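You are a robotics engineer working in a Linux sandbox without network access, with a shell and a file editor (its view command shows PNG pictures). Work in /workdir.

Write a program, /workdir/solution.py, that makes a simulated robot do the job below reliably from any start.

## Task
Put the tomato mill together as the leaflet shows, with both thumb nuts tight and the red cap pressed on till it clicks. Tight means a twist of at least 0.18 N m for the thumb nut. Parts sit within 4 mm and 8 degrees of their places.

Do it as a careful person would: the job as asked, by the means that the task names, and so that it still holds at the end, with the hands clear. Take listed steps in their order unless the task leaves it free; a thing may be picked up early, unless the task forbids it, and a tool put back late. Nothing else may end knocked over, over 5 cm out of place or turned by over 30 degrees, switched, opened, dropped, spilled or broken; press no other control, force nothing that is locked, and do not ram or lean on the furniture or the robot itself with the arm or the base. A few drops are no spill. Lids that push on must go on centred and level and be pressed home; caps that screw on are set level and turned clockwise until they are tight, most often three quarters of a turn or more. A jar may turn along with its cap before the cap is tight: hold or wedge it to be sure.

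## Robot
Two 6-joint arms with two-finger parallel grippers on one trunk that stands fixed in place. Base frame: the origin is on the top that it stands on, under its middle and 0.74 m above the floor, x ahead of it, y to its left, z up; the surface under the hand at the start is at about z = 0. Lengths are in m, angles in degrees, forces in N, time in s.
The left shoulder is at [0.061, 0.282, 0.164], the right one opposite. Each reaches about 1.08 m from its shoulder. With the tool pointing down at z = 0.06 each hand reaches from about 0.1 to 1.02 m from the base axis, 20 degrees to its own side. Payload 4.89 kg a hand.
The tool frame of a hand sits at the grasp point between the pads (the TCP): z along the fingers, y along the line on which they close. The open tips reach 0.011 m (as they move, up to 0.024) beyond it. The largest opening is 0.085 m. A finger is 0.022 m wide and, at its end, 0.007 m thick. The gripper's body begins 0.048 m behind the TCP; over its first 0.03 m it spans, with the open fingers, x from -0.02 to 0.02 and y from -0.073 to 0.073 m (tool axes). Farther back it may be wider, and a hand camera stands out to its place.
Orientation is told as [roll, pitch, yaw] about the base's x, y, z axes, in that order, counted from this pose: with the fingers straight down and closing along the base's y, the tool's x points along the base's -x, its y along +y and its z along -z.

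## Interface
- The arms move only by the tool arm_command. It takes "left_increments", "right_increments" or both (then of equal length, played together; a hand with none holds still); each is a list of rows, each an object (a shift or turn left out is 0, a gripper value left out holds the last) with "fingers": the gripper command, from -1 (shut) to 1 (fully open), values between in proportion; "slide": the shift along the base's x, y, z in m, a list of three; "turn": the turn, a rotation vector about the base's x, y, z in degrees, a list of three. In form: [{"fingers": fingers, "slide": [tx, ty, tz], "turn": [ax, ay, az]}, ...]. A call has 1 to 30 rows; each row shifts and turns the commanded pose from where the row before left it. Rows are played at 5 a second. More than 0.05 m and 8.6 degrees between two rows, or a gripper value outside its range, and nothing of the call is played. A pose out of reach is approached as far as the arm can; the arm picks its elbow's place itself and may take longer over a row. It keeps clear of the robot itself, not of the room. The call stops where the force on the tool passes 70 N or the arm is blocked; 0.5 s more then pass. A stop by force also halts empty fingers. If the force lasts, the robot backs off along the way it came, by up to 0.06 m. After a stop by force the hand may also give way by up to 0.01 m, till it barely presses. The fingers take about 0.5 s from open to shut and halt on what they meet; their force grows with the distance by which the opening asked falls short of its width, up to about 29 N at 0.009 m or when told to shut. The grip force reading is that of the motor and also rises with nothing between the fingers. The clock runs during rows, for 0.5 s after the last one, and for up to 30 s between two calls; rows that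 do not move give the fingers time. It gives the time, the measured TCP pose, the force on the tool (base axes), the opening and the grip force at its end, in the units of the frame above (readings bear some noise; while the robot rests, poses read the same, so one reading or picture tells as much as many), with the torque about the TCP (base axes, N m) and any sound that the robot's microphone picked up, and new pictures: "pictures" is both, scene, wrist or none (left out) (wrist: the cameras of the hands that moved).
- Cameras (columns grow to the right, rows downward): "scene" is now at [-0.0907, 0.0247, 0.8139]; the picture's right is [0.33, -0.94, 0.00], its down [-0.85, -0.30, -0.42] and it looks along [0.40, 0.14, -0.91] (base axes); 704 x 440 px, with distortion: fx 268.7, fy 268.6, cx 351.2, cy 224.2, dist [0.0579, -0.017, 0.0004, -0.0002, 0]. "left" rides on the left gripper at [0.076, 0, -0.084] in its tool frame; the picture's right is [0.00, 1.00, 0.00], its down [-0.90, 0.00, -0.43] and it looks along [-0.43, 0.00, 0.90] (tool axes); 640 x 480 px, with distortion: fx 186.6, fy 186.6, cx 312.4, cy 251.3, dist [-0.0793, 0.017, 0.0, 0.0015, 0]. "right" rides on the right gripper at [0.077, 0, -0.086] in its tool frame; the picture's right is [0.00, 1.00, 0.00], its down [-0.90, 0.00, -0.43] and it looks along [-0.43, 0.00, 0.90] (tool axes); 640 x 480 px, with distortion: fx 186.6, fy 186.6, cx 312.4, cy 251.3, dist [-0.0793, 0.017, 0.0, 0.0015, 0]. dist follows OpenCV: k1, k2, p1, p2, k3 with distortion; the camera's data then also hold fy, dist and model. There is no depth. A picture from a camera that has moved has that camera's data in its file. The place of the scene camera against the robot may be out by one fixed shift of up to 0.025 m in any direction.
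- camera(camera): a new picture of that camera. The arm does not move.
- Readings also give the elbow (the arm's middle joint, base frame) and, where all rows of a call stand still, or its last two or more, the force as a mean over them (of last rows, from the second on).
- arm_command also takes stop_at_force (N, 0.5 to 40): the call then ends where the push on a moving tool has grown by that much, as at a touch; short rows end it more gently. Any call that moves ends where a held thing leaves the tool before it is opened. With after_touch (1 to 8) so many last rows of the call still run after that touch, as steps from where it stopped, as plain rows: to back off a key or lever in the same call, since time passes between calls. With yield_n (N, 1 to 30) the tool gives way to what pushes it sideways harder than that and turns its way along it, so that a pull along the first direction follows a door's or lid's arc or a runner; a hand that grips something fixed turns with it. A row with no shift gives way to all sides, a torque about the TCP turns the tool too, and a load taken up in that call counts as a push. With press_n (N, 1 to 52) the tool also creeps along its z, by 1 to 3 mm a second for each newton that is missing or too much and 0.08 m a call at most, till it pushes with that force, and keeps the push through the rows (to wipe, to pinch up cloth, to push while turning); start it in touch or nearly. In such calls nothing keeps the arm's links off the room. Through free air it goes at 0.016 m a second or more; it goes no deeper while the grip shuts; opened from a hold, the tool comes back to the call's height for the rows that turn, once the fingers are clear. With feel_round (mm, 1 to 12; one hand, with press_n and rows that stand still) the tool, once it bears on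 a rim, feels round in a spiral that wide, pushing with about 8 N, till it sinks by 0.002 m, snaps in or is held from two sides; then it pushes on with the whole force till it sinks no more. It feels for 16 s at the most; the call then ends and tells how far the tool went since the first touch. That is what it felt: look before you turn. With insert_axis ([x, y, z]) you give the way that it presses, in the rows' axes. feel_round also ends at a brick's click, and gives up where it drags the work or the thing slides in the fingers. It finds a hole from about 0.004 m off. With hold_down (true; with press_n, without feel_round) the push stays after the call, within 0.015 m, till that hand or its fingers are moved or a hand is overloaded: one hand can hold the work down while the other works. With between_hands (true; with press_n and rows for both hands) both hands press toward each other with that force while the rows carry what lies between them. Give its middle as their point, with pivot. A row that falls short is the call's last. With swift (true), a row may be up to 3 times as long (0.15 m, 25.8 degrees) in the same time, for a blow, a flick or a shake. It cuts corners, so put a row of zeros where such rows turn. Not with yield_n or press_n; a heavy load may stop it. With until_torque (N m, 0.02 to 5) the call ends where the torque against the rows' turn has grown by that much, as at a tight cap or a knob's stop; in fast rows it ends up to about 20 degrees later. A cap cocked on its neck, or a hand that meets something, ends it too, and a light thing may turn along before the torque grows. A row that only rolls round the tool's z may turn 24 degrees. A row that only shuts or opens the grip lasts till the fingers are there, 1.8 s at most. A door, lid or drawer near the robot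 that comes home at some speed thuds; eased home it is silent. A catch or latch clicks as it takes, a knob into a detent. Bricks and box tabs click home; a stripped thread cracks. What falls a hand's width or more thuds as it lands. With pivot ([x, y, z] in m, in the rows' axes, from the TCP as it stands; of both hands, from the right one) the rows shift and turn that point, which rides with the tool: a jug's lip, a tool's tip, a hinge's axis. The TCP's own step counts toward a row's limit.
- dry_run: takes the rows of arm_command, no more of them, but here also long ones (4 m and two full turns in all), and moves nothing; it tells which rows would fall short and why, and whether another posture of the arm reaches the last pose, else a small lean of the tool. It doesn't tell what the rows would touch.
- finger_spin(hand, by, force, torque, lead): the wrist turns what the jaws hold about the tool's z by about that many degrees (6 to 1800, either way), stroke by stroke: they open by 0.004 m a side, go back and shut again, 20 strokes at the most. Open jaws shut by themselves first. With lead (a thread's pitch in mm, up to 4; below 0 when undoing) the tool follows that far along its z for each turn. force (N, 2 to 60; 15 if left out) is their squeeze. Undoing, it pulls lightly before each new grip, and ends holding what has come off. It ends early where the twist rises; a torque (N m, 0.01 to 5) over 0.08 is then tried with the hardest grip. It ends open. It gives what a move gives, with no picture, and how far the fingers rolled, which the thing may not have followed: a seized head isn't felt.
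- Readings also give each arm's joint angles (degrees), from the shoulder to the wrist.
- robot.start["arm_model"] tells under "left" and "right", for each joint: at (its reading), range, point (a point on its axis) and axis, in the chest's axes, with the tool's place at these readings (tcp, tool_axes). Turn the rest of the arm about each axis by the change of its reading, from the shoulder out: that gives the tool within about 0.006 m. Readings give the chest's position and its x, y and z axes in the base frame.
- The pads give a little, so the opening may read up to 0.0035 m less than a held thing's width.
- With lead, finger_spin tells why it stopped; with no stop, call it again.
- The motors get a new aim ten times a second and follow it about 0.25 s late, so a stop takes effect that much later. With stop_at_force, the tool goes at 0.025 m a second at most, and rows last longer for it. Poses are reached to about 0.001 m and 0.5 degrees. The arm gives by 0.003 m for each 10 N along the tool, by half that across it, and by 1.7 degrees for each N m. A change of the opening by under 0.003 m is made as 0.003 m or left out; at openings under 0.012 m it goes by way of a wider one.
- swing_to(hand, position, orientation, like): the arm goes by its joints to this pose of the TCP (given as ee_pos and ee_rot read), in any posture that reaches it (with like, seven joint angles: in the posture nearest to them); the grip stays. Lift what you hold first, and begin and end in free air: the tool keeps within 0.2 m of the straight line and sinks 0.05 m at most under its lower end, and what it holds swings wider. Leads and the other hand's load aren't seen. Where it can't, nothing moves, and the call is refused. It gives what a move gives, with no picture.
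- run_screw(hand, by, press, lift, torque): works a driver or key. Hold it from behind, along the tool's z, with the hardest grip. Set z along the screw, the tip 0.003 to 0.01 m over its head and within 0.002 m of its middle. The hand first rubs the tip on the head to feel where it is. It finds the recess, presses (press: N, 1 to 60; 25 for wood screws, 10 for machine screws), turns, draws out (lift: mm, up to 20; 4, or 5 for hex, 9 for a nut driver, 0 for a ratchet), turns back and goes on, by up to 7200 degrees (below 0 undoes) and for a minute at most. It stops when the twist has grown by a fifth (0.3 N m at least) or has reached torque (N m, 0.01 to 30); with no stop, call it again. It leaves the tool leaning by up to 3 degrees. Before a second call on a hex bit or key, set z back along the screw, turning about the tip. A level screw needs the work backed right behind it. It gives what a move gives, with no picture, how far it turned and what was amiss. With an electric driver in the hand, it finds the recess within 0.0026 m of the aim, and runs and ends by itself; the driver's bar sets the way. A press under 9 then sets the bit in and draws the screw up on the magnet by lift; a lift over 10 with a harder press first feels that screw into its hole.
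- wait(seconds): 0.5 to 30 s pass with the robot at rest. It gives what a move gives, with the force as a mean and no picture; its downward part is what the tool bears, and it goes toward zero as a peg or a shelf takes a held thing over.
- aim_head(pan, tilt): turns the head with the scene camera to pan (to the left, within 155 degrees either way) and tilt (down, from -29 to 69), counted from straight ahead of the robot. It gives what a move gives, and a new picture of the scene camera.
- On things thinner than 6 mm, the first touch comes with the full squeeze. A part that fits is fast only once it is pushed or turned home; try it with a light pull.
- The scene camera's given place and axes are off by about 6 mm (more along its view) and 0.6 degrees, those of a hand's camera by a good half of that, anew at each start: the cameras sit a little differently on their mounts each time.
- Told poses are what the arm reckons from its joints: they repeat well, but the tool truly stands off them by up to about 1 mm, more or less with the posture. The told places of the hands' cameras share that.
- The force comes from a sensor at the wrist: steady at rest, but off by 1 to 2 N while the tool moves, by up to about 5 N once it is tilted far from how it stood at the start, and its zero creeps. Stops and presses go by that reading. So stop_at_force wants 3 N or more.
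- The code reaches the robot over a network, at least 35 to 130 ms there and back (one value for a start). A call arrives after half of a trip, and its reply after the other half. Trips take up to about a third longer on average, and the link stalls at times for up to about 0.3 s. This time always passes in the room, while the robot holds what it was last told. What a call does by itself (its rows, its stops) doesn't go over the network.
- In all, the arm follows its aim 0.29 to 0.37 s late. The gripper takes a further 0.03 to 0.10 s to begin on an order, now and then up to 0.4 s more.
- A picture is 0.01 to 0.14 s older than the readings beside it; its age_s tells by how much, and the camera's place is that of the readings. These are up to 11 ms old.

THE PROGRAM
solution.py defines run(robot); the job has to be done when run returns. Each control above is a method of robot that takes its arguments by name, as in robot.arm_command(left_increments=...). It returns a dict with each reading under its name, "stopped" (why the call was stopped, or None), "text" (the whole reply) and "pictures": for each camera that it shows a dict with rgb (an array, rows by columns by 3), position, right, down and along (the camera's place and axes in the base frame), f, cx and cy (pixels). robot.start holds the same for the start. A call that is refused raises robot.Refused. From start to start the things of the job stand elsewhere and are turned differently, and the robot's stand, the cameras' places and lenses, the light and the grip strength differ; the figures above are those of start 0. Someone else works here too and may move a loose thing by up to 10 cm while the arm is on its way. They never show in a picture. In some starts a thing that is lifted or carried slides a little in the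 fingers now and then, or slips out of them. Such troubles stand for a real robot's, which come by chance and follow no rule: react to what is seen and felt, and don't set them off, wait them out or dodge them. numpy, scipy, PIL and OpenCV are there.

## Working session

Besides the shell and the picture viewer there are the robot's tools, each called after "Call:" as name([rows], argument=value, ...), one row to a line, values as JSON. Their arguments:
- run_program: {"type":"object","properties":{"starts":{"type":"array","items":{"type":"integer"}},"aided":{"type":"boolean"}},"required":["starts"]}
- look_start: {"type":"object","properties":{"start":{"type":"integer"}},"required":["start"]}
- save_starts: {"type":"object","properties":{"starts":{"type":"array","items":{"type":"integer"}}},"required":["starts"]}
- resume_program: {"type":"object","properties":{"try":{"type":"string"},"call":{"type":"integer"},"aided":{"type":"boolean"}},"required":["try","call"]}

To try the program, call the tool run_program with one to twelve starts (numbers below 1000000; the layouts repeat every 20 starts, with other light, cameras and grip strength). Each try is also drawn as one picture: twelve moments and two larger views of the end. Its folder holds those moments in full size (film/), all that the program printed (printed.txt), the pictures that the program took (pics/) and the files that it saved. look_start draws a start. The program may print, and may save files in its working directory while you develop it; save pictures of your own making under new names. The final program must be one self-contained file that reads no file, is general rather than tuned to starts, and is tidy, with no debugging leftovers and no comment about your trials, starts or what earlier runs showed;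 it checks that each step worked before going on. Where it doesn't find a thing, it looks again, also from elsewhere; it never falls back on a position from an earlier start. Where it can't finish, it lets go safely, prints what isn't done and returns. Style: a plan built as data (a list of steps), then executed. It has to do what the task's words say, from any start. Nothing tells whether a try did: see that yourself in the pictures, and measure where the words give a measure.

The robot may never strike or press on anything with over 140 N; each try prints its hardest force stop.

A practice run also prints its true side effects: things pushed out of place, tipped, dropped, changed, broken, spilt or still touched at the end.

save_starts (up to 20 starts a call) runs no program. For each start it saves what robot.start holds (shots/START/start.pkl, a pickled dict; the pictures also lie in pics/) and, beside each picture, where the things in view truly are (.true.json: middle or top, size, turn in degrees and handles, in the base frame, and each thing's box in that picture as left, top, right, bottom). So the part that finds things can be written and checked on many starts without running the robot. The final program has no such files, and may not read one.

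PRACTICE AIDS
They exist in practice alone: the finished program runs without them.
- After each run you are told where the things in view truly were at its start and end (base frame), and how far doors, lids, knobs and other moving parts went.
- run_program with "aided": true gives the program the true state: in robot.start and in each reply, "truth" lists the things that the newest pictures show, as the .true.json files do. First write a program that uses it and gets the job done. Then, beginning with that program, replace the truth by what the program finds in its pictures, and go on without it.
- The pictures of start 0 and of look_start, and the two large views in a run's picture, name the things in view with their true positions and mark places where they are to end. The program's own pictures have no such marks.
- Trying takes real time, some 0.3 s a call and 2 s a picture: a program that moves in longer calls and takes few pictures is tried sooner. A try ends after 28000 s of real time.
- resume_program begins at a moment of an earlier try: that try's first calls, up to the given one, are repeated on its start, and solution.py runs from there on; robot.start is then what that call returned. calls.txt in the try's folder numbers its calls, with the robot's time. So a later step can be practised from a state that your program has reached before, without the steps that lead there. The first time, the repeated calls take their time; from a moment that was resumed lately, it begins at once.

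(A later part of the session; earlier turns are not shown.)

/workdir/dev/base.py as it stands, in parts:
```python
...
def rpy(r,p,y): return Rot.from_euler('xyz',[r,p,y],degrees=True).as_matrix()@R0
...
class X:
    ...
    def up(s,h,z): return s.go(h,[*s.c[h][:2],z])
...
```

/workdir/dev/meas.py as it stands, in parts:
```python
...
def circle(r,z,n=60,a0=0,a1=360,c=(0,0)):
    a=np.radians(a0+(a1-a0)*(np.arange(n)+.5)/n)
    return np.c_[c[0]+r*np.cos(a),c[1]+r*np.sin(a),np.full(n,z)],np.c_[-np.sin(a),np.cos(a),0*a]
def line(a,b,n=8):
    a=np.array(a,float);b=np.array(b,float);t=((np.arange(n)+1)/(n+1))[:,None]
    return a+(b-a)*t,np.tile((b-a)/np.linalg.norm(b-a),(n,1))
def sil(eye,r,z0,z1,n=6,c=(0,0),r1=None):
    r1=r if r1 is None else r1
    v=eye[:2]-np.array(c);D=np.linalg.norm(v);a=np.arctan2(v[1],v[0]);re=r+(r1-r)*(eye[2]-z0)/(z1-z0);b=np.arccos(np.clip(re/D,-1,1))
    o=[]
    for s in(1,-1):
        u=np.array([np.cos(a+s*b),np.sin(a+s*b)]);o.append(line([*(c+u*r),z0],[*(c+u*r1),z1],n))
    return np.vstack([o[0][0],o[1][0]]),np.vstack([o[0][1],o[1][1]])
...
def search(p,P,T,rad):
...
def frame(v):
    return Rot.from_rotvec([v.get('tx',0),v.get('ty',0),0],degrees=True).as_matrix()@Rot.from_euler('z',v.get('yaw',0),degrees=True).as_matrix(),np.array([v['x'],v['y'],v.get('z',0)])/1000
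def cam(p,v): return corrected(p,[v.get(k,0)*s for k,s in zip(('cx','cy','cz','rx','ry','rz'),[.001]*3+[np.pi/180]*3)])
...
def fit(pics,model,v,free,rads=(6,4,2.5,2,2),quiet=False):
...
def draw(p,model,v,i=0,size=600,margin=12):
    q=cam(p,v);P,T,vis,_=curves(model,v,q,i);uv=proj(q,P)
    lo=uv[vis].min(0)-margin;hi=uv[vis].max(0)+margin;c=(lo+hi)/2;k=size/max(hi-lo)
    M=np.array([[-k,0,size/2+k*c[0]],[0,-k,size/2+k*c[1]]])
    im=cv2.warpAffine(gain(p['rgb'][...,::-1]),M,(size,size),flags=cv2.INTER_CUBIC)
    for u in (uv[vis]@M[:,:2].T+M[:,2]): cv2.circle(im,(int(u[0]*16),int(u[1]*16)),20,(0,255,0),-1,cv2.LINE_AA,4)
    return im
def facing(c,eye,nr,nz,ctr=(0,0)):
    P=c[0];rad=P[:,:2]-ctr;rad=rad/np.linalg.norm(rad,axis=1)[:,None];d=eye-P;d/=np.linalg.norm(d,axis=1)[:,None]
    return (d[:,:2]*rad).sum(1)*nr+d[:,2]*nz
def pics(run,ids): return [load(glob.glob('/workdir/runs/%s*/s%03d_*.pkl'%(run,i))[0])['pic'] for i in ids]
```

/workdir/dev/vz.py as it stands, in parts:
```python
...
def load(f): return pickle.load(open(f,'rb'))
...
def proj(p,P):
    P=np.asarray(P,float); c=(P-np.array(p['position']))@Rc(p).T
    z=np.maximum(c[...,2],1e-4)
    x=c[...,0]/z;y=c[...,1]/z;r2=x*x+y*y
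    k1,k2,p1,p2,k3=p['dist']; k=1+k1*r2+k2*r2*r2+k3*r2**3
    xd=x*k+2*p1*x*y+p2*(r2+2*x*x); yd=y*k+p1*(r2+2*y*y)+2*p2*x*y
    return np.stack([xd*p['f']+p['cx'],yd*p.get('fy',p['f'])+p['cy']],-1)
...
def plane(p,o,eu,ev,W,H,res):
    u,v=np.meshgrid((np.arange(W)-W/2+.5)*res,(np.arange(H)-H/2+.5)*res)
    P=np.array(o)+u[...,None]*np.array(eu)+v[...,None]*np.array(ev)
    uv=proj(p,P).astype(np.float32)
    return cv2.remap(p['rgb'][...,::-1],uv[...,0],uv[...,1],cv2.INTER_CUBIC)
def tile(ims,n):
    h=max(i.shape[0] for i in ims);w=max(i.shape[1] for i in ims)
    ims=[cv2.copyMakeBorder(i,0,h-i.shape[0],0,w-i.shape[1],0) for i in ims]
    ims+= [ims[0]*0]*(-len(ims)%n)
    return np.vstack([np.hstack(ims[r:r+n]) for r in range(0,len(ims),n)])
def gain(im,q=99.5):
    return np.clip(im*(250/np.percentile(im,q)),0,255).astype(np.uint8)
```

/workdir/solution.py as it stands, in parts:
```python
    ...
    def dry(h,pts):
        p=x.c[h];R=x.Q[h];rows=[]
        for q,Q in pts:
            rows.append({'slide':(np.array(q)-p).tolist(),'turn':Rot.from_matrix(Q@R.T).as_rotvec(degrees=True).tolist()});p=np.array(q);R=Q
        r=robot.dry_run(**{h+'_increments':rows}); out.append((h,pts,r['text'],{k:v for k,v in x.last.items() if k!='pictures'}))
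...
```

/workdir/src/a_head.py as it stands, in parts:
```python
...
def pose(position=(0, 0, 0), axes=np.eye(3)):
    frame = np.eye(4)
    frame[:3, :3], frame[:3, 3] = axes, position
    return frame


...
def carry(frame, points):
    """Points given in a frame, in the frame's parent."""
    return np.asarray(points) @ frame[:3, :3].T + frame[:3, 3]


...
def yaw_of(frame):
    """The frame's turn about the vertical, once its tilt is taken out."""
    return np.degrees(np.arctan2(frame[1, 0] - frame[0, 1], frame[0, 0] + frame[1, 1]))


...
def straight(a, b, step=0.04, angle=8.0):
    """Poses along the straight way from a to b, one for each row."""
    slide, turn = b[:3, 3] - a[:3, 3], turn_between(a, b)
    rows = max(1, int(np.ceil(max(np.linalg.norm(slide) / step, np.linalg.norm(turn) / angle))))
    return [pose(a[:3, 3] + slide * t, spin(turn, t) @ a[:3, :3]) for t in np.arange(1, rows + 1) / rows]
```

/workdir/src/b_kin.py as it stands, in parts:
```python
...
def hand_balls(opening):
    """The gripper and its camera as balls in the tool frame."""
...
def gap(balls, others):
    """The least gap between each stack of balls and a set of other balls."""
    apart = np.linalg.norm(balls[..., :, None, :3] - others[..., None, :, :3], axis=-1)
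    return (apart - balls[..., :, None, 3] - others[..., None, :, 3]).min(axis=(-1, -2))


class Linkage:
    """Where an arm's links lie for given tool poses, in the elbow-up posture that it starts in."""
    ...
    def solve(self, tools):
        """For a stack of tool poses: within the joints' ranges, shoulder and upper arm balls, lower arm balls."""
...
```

```bash
cd /workdir; cat src/a_head.py src/b_kin.py > dev/kin.py; cd dev; cat > chk.py <<'EOF'
from kin import *
from vz import *
import re
from base import rpy
D=load(glob.glob('../runs/008*/dry.pkl')[0]); st=load('../shots/2/start.pkl')
L={s:Linkage(s,st) for s in('left','right')}
r=D[0][3]
T=pose(r['left_ee_pos'],rpy(*r['left_ee_rot']))[None]; ok,up,lo=L['left'].solve(T); print(ok,up[0,-4],r['left_elbow'],r['left_joint angles'])
other=np.vstack([up[0],lo[0],L['left'].column,Linkage.MAST,L['right'].column])
rows=[]
for h,pts,txt,r in D:
    m=re.search(r'row (\d): ([^;]*); short by ([\d.]+)',txt)
    Ts=np.array(straight(pose(*pts[0]),pose(*pts[1]),0.01)); ok,up,lo=L[h].solve(Ts)
    hb=hand_balls(0.085); H=np.array([np.c_[carry(t,hb[:,:3]),hb[:,3]] for t in Ts])
    g1=gap(np.concatenate([H,lo],1),other); g2=gap(H,up); g3=gap(lo[:,-8:],up[:,:12])
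    g=np.minimum(np.minimum(g1,g2),g3)
    if m and m[1]=='2':
        i=min(len(Ts)-1,max(0,int(round(len(Ts)-1-float(m[3])/0.0098))));rows.append(('FAIL',ok.all(),g.min(),'at stop %.3f %.3f %.3f'%(g1[i],g2[i],g3[i]),m[2],m[3],np.round(pts[1][0][:2],3)))
    elif m: rows.append(('FAIL1',ok.all(),g.min(),m[2],m[3],np.round(pts[1][0][:2],3)))
    else: rows.append(('ok',ok.all(),g.min()))
print('ok gaps',np.sort([round(r[2],3) for r in rows if r[0]=='ok'])[:25],sum(r[0]=='ok' and not r[1] for r in rows))
for r in sorted([r for r in rows if r[0]!='ok' and r[1]],key=lambda r:-r[2])[:16]: print(r[0],round(r[2],3),*r[3:])
ims=[gain(load(f)['pic']['rgb'][:,:,::-1]) for f in sorted(glob.glob('../runs/008*/s0*.pkl'))]
out=[]
for f,im in zip(sorted(glob.glob('../runs/008*/s0*.pkl')),ims):
    d=load(f);r=d['read'];T=pose(r['right_ee_pos'],rpy(*r['right_ee_rot']));hb=hand_balls(0.085);P=carry(T,hb[:,:3]);uv=proj(d['pic'],P);rad=hb[:,3]*d['pic']['f']/((P-d['pic']['position'])@d['pic']['along'])
    c=uv.mean(0).astype(int);k=3.5;o=np.maximum(c-[80,85],0);a=cv2.resize(im[o[1]:o[1]+160,o[0]:o[0]+160],None,fx=k,fy=k,interpolation=cv2.INTER_CUBIC)
    for u,q in zip(uv,rad): cv2.circle(a,tuple(((u-o+.5)*k).astype(int)),int(q*k),(0,255,0),1)
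    out.append(a)
cv2.imwrite('../v/a.png',tile(out,2))
EOF
python3 chk.py
```

```text
[ True] [0.01516294 0.45397652 0.58572415 0.058     ] [0.0122, 0.4409, 0.5858] [-163.7, 7.1, 0.0, 80.6, 87.6, 90.1, -13.8]
ok gaps [-0.038 -0.037 -0.033 -0.033 -0.032 -0.026 -0.025 -0.02  -0.02  -0.019
 -0.019 -0.017 -0.007 -0.006 -0.005 -0.001  0.002  0.006  0.009  0.01
  0.013  0.014  0.016  0.02   0.021] 2
FAIL 0.028 at stop 0.031 0.422 0.310 the arm would meet the robot's body 0.017 [0.054 0.262]
FAIL 0.026 at stop 0.029 0.415 0.367 the arm would meet the other arm 0.09 [0.169 0.352]
FAIL 0.025 at stop 0.039 0.106 0.031 the arm would meet the robot's body 0.007 [ 0.093 -0.176]
FAIL 0.025 at stop 0.039 0.055 0.031 the arm would meet the robot's body 0.006 [ 0.257 -0.272]
FAIL 0.021 at stop 0.034 0.083 0.028 the arm would meet the robot's body 0.013 [ 0.11  -0.184]
FAIL 0.021 at stop 0.034 0.083 0.027 the arm would meet the robot's body 0.013 [ 0.242 -0.262]
FAIL 0.02 at stop 0.024 0.417 0.366 the arm would meet the robot's body 0.015 [0.202 0.361]
FAIL 0.018 at stop 0.038 0.072 0.032 the arm would meet the robot's body 0.016 [ 0.291 -0.476]
FAIL 0.017 at stop 0.036 0.073 0.031 the arm would meet the robot's body 0.018 [ 0.293 -0.453]
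FAIL 0.017 at stop 0.036 0.056 0.031 the arm would meet the robot's body 0.018 [ 0.284 -0.348]
FAIL 0.014 at stop 0.033 0.042 0.029 the arm would meet the robot's body 0.021 [ 0.064 -0.188]
FAIL 0.014 at stop 0.033 0.063 0.028 the arm would meet the robot's body 0.022 [ 0.266 -0.315]
FAIL 0.011 at stop 0.011 0.411 0.395 the arm would meet the other arm 0.065 [0.232 0.401]
FAIL 0.01 at stop 0.014 0.407 0.364 the arm would meet the robot's body 0.023 [0.196 0.358]
FAIL 0.006 at stop 0.021 0.391 0.385 the arm would meet the other arm 0.093 [0.202 0.381]
FAIL 0.005 at stop 0.020 0.400 0.380 the arm would meet the other arm 0.114 [0.169 0.368]
```

View /workdir/v/a.png

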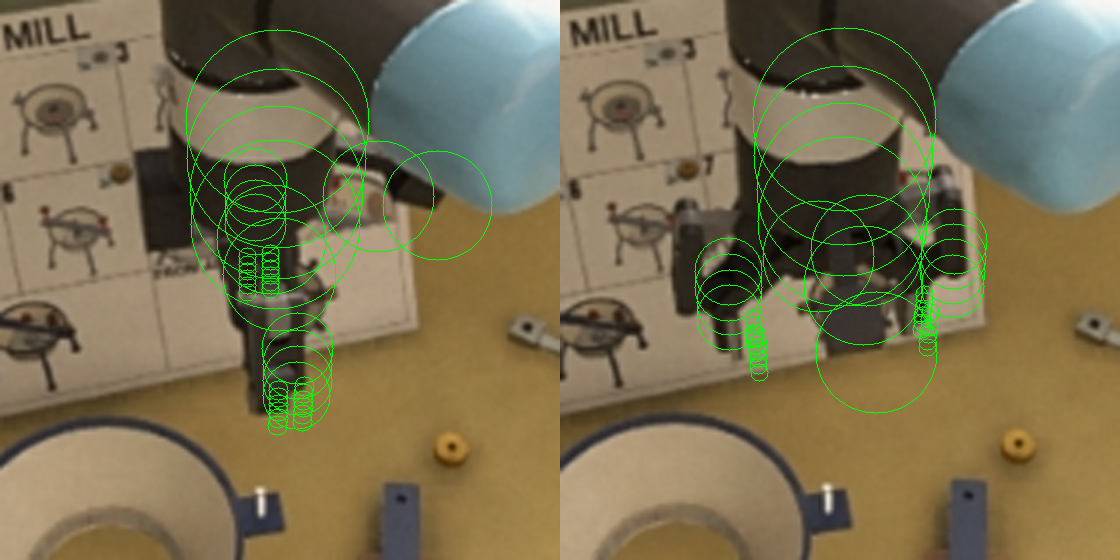

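```bash
cd /workdir/dev; export OMP_NUM_THREADS=1; cat >> chk.py <<'EOF'
print()
for h,pts,txt,r in D:
    if 'every' not in txt: continue
    Ts=np.array(straight(pose(*pts[0]),pose(*pts[1]),0.01)); ok,up,lo=L[h].solve(Ts)
    hb=hand_balls(0.085); H=np.array([np.c_[carry(t,hb[:,:3]),hb[:,3]] for t in Ts])
    g=[gap(np.concatenate([H,lo],1),o).min() for o in (other[:-23],Linkage.MAST[:4],Linkage.MAST[4:])]
    if min(g)<0.012 or not ok.all(): print(np.round(pts[1][0][:2],3),round(yaw_of(pts[1][1]@FINGERS_DOWN)),np.round(g,3),ok.all())
print([ (np.round(p[1][0][:2],2).tolist()) for h,p,t,r in D[70:110] if 'every' not in t])
EOF
python3 chk.py | tail -22
cat > m2.py <<'EOF'
from meas import *
from m1 import bowl
B=dict(x=340,y=0,yaw=-90,ro=90.84,zt=131.1,zb=127,ri=84.89,zi=127.3,rh=45.68,zh=67.7,rl=54.02,zl=78.6,w=12.75,L=115.8,ze=130.6,zeb=123,rs=3,xs=102,rf=8,xf=72)
C=['cx','cy','cz','rx','ry','rz']
P=pics('004',[8,9,10])
v=fit(P,bowl,B,C[:3],(12,9,6));v=fit(P,bowl,v,C,(5,3,2,2))
L={k:v[k] for k in C};print(L)
P=pics('004',[0,1,2,3,5,6])
c=lambda p,x,y,w,k:cv2.resize(gain(p['rgb'][::-1,::-1,::-1])[y:y+w,x:x+w],None,fx=k,fy=k,interpolation=cv2.INTER_CUBIC)
# vertical section through the paddle axis
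q=cam(P[2],L);im=plane(q,[0.357,0.372,0.045],[-1,0,0],[0,0,-1],800,800,0.00015)
cv2.imwrite('../v/a.png',np.hstack([gain(im),c(P[1],260,200,125,6.4)]))
EOF
python3 m2.py
```

```text
[ 0.07  -0.113] -74 [ 0.358 -0.025 -0.002] True
[0.076 0.065] 13 [ 0.205 -0.038 -0.016] True
[0.055 0.131] 147 [ 0.149  0.01  -0.037] True
[ 0.022 -0.095] 136 [ 0.38  -0.001  0.021] True
[0.107 0.065] 95 [0.248 0.002 0.007] True
[0.082 0.118] 167 [ 0.154  0.017 -0.02 ] True
[0.065 0.115] -5 [ 0.155  0.007 -0.033] True
[0.003 0.176] 36 [ 0.124  0.031 -0.02 ] True
[ 0.123 -0.057] 51 [0.347 0.006 0.029] True
[ 0.047 -0.126] -90 [ 0.369 -0.019  0.004] True
[0.064 0.121] 165 [ 0.151  0.006 -0.033] True
[0.099 0.072] 110 [ 0.24  -0.007 -0.001] True
[ 0.033 -0.139] 21 [0.414 0.01  0.033] True
[0.034 0.162] 124 [ 0.134  0.025 -0.026] True
[0.049 0.146] -80 [ 0.106  0.023 -0.032] True
[0.12  0.094] 125 [0.219 0.019 0.009] True
[ 0.097 -0.049] 12 [ 0.32  -0.017  0.006] True
[0.097 0.099] 63 [ 0.202 -0.019 -0.008] True
[0.103 0.073] -44 [ 0.197 -0.006  0.002] True
[0.111 0.068] -4 [ 0.206 -0.005  0.009] True
[ 0.138 -0.123] -126 [0.397 0.052 0.075] False
[[0.01, 0.14], [0.04, 0.14], [0.1, 0.02]]
cx=1.35(0.03) cy=0.20(0.04) cz=-2.96(0.05) | n 563 med 0.34
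cx=1.88(0.14) cy=0.43(0.17) cz=-2.91(0.05) rx=-0.07(0.05) ry=0.14(0.04) rz=0.25(0.04) | n 560 med 0.27
{'cx': np.float64(1.875241371049144), 'cy': np.float64(0.42724778745892783), 'cz': np.float64(-2.9061118584340155), 'rx': np.float64(-0.07018850023511858), 'ry': np.float64(0.1362194456303005), 'rz': np.float64(0.2544659134064098)}
```

View /workdir/v/a.png

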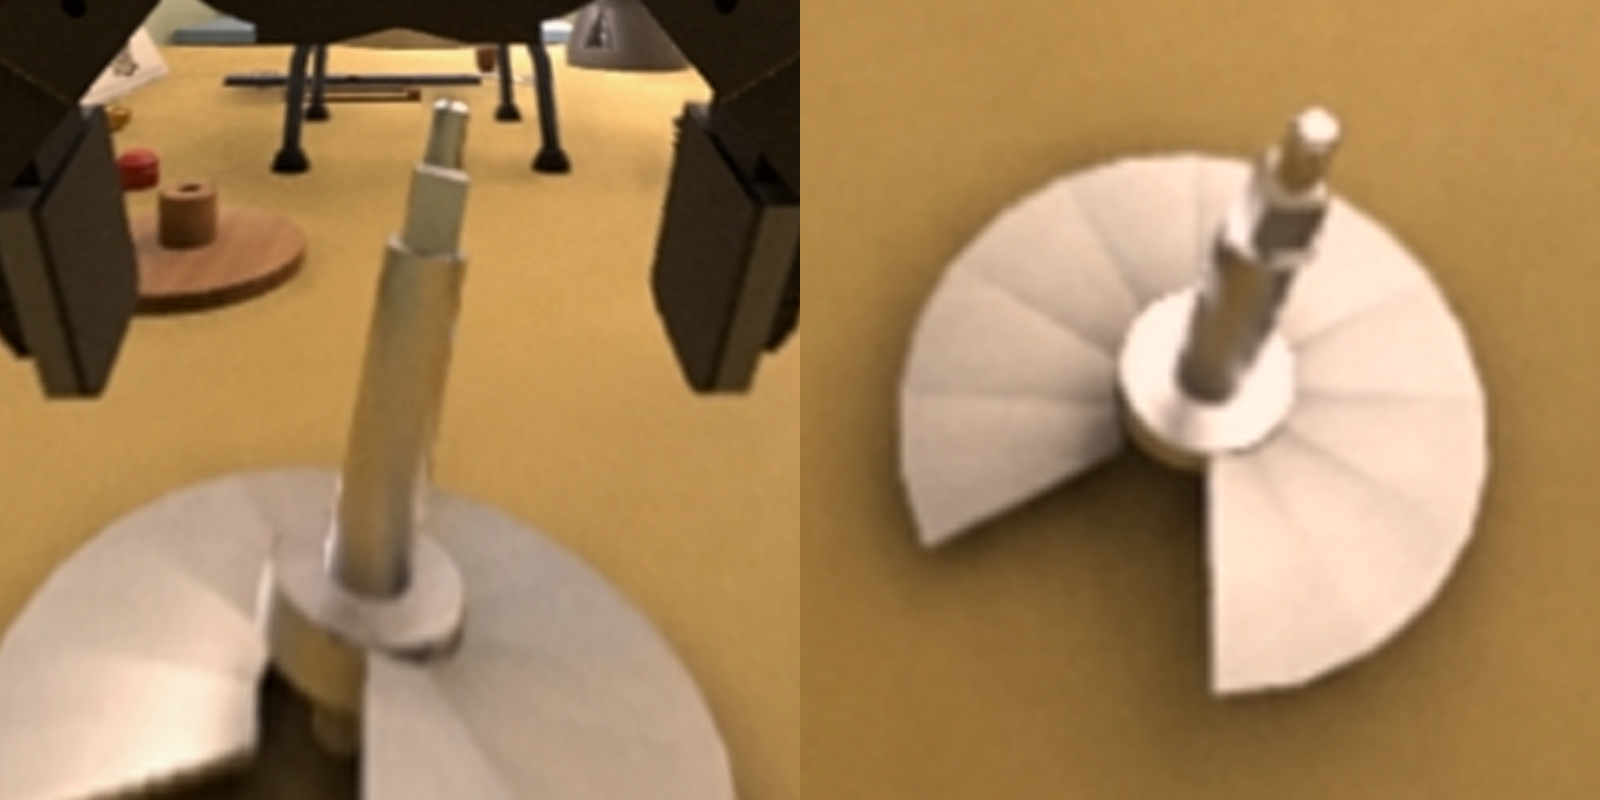

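```bash
cd /workdir/dev; export OMP_NUM_THREADS=1; cat > m3.py <<'EOF'
from meas import *
L=dict(cx=1.875,cy=.427,cz=-2.906,rx=-.07,ry=.136,rz=.254)
R7=dict(cx=4.2,cy=.15,cz=7.0,rx=.35,ry=-.18,rz=.21)
def paddle(v,eye,i):
    o=[]
    P,T=circle(v['rb'],0,50,4,296);th=np.degrees(np.arctan2(P[:,1],P[:,0]))%360
    P[:,2]=v['z0']+(v['z1']-v['z0'])*th/300;f=facing((P,T),eye,1,0);P[f>0,2]-=v['th'];o.append((P,T))
    for a,z,s in((0,v['z0'],-1),(300,v['z1'],1)):
        u=np.array([np.cos(np.radians(a)),np.sin(np.radians(a))]);n=s*np.array([-u[1],u[0]]);z=z-v['th']*(eye[:2]@n>0)
        o.append(line([*(u*18),z],[*(u*48),z],8))
    c=circle(v['rc'],v['zc'],24);o.append((*c,facing(c,eye,1,0)>-0.2))
    o.append(sil(eye,v['rs'],35,64,8))
    o.append(sil(eye,v['rp'],81,88,3))
    c=circle(v['rp'],v['zt'],10);o.append((*c,facing(c,eye,1,0)<0))
    c=circle(v['rs'],v['zs'],16);o.append((*c,(facing(c,eye,1,0)>0.2)&(i==2)))
    h=v['h'];o.append((*line([h,-h,v['zq']],[h,h,v['zq']],4),np.full(4,i in(1,2))))
    o.append((*line([h,-h,70],[h,-h,78],4),np.full(4,i==2)));o.append((*line([h,h,70],[h,h,78],4),np.full(4,i==2)))
    return o
if __name__=='__main__':
    P=pics('004',[0,1,2,3])
    v=dict(L,x=365,y=381,z=0.5,yaw=91,tx=11,ty=-9,rb=49,z0=22,z1=10,th=1.5,rc=14,zc=23,rs=6,rp=2.7,zt=90,zs=68,h=4.2,zq=80)
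    v=fit(P,paddle,v,['x','y','z','yaw','tx','ty'],(10,7,5,3))
    v=fit(P,paddle,v,['x','y','z','yaw','tx','ty','z0','z1','zc'],(4,3,2))
    v=fit(P,paddle,v,['x','y','z','yaw','tx','ty','z0','z1','zc','rb','th','rc','rs','rp','zs','h','zq'],(3,2,2))
    R,t=frame(v);print('centre',t*1000+R[:,2]*45,np.degrees(np.arccos(R[2,2])))
    cv2.imwrite('../v/a.png',tile([draw(P[i],paddle,v,i,size=520) for i in (0,1,2)],3))
EOF
python3 m3.py
```

```text
x=366.10(0.08) y=379.27(0.11) z=-1.73(0.19) yaw=90.93(0.18) tx=9.07(0.14) ty=-10.82(0.11) | n 448 med 0.40
x=366.03(0.06) y=378.35(0.08) z=-0.03(0.08) yaw=90.60(0.13) tx=8.14(0.11) ty=-11.15(0.08) z0=22.47(0.28) z1=4.22(0.20) zc=22.80(0.18) | n 451 med 0.27
x=366.06(0.06) y=378.36(0.08) z=-0.11(0.09) yaw=90.63(0.13) tx=8.02(0.12) ty=-11.14(0.07) z0=22.76(0.22) z1=3.95(0.25) zc=23.19(0.21) rb=48.99(0.06) th=0.92(0.22) rc=14.22(0.12) rs=6.42(0.06) rp=2.51(0.10) zs=68.63(0.16) h=4.23(0.12) zq=80.11(0.13) | n 453 med 0.24
centre [357.38940888 372.12080462  43.60660616] 13.727274228126738
```

View /workdir/v/a.png

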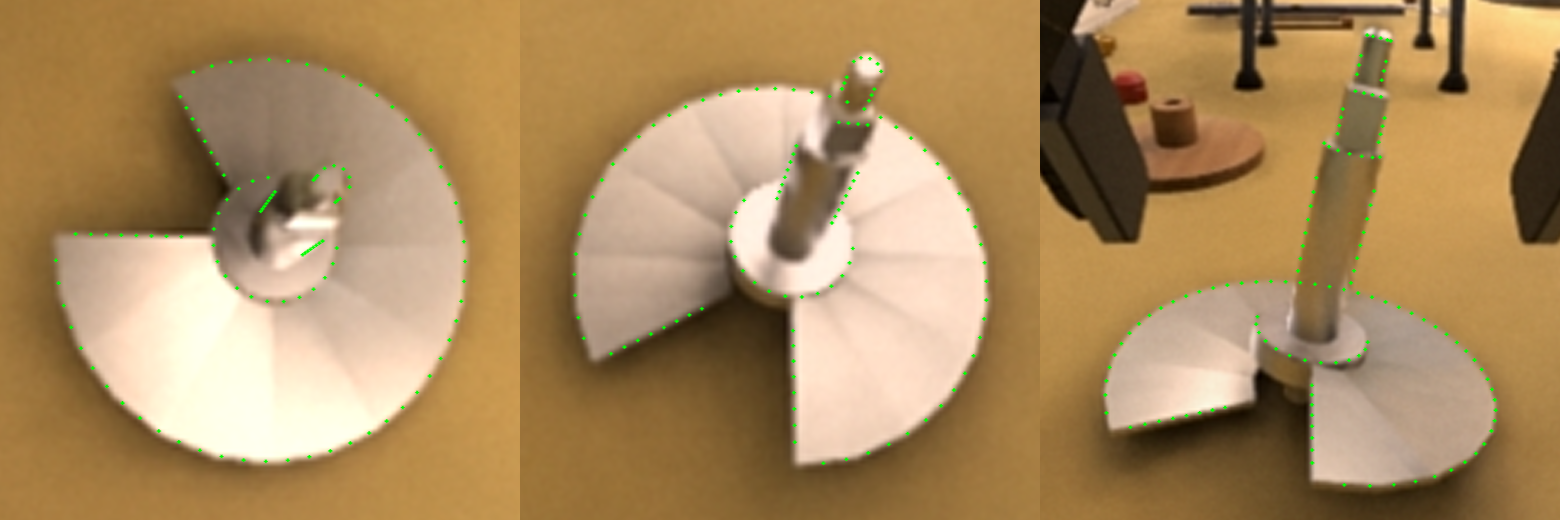

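```bash
cd /workdir/dev; export OMP_NUM_THREADS=1
cat > m4.py <<'EOF'
from meas import *
from m3 import L,R7
C=['cx','cy','cz','rx','ry','rz']
def sieve(v,eye,i):
    c=circle(v['r'],v['zt'],60);f=facing(c,eye,1,0);c[0][f>0,2]=v['zb']
    h=circle(v['rh'],19,24)
    return [c,(*h,facing(h,eye,1,0)<0),sil(eye,v['rh'],7,17,3),circle(v['ri'],v['zi'],16)]
def bridge(v,eye,i):
    o=[];w=v['w'];l=v['l']
    for s in(1,-1):
        z=8 if eye[1]*s<13 else 0;o.append(line([-l,s*w,z],[l,s*w,z],30))
        z=8 if eye[0]*s<116 else 0;o.append(line([s*l,-w,z],[s*l,w,z],6))
        c=circle(v['re'],8,14,c=(s*v['xe'],0));o.append(c)
    o.append(circle(v['rc'],8,20))
    return o
def nut(v,eye,i):
    c=circle(v['r'],v['zt'],30);b=circle(v['r'],v['zb'],30)
    return [c,(*b,facing(b,eye,1,0)>0.15),circle(v['ri'],v['zt'],12),sil(eye,v['r'],7,14,2)]
def spring(v,eye,i):
    c=circle(v['r'],v['zt'],30);b=circle(v['r'],v['zb'],30)
    return [(*c,facing(c,eye,1,0)<0),(*b,facing(b,eye,1,0)>0.15),sil(eye,v['r'],3,30,8)]
def cap(v,eye,i):
    c=circle(v['rt'],18,24);m=circle(v['r'],v['zm'],24);b=circle(v['r'],0,30)
    return [c,(*m,facing(m,eye,1,0)>-0.1),(*b,facing(b,eye,1,0)>0.15),sil(eye,v['r'],1,12,4)]
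def crank(v,eye,i):
    o=[]
    def sq(h,z,n):
        return [line([h*a,h*b,z],[-h*b,h*a,z],n) for a,b in((1,1),(-1,1),(-1,-1),(1,-1))]
    o+=sq(v['h'],v['zh'],6)+sq(v['q'],v['zh'],3)
    for s in(1,-1): o.append(line([14,s*v['w'],v['za']],[48,s*v['w'],v['za']],8))
    o.append(circle(v['rt'],46,16,c=(v['xk'],0)));k=circle(v['rk'],v['zk'],24,c=(v['xk'],0));o.append((*k,abs(facing(k,eye,1,0,(v['xk'],0)))<0.15))
    return o
if __name__=='__main__':
    I=[]
    P=pics('007',[11,12]);v=dict(R7,x=352,y=291,r=53,zt=2,zb=0,rh=10,ri=4.5,zi=18);v=fit(P,sieve,v,['x','y'],(5,3));v=fit(P,sieve,v,['x','y','r','zt','zb','rh','ri','zi'],(3,2,2));I.append(draw(P[1],sieve,v,size=400))
    P=pics('007',[17,18]);v=dict(R7,x=399,y=-229,z=12,yaw=-32,w=13,l=116,re=3.8,xe=102,rc=7);v=fit(P,bridge,v,['x','y','yaw'],(4,3));v=fit(P,bridge,v,['x','y','z','yaw','w','l','re','xe','rc'],(2,2,2));I.append(draw(P[0],bridge,v,size=400))
    P=pics('004',[15,16]);w={k:v[k] for k in('w','l','re','xe','rc')};w.update(x=390.3,y=-182,z=12,yaw=.7);w=fit(P,bridge,w,C[:3],(10,7,4));w=fit(P,bridge,w,C+['x','y','yaw'],(3,2,2));RR={k:w[k] for k in C}
    P=pics('004',[13,14]);v=dict(RR,x=483,y=-245,r=12.3,zt=16,zb=5,ri=3.5);v=fit(P,nut,v,['x','y'],(4,3));v=fit(P,nut,v,['x','y','r','zt','zb','ri'],(3,2,2));I.append(draw(P[1],nut,v,size=400));I.append(draw(P[0],nut,v,size=400))
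    P=pics('004',[5,10,9,8]);v=dict(L,x=193,y=87,r=10.5,zt=32,zb=0);v=fit(P,spring,v,['x','y','r','zt','zb'],(3,2,2));I.append(draw(P[0],spring,v,size=400))
    P=pics('004',[6,9]);v=dict(L,x=489,y=104,r=11,rt=7,zm=13);v=fit(P,cap,v,['x','y','r','rt','zm'],(3,2,2));I.append(draw(P[0],cap,v,size=400))
    P=pics('004',[11,12]);v=dict(RR,x=229-35*.669,y=-281+35*.743,yaw=-48,h=11,zh=10,q=4.6,w=6,za=5,rt=6,xk=68,rk=12,zk=28);v=fit(P,crank,v,['x','y','yaw'],(4,3));v=fit(P,crank,v,['x','y','yaw','h','zh','q','w','za','rt','xk','rk'],(3,2,2));I+=[draw(p,crank,v,size=400) for p in P]
    cv2.imwrite('../v/a.png',tile(I,4))
EOF
python3 m4.py
```

```text
x=352.00(0.16) y=292.26(0.20) | n 178 med 0.72
x=351.86(0.09) y=291.86(0.10) r=52.74(0.11) zt=3.75(0.25) zb=1.93(0.48) rh=10.96(0.12) ri=4.48(0.08) zi=18.23(0.22) | n 174 med 0.25
x=400.95(0.14) y=-229.15(0.11) yaw=-31.81(0.07) | n 180 med 0.51
x=399.65(0.07) y=-229.18(0.04) z=13.52(0.16) yaw=-31.83(0.02) w=12.94(0.04) l=115.79(0.13) re=3.61(0.03) xe=101.84(0.12) rc=7.04(0.05) | n 181 med 0.18
cx=1.71(0.05) cy=-0.42(0.05) cz=-0.57(0.06) | n 206 med 0.36
cx=6.22(32.53) cy=-0.20(2.51) cz=-0.19(1.38) rx=0.07(0.15) ry=2.03(14.01) rz=-4.17(29.11) x=390.67(0.34) y=-181.94(0.47) yaw=-3.65(32.31) | n 204 med 0.13
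x=483.43(0.26) y=-245.37(0.28) | n 113 med 0.75
x=483.15(0.10) y=-245.33(0.05) r=11.71(0.04) zt=16.22(0.10) zb=5.05(0.12) ri=3.84(0.08) | n 113 med 0.23
x=192.72(0.04) y=86.49(0.04) r=10.11(0.04) zt=31.08(0.12) zb=2.95(0.20) | n 174 med 0.19
x=489.35(0.17) y=104.14(0.20) r=10.29(0.22) rt=7.80(0.19) zm=13.90(0.31) | n 107 med 0.43
x=207.89(0.38) y=-252.95(0.37) yaw=-51.24(0.55) | n 136 med 0.86
x=208.35(0.05) y=-253.56(0.06) yaw=-52.74(0.06) h=11.99(0.04) zh=11.17(0.15) q=4.29(0.05) w=6.74(0.05) za=5.84(0.21) rt=7.93(0.03) xk=67.67(0.06) rk=12.00(0.07) | n 148 med 0.15
```

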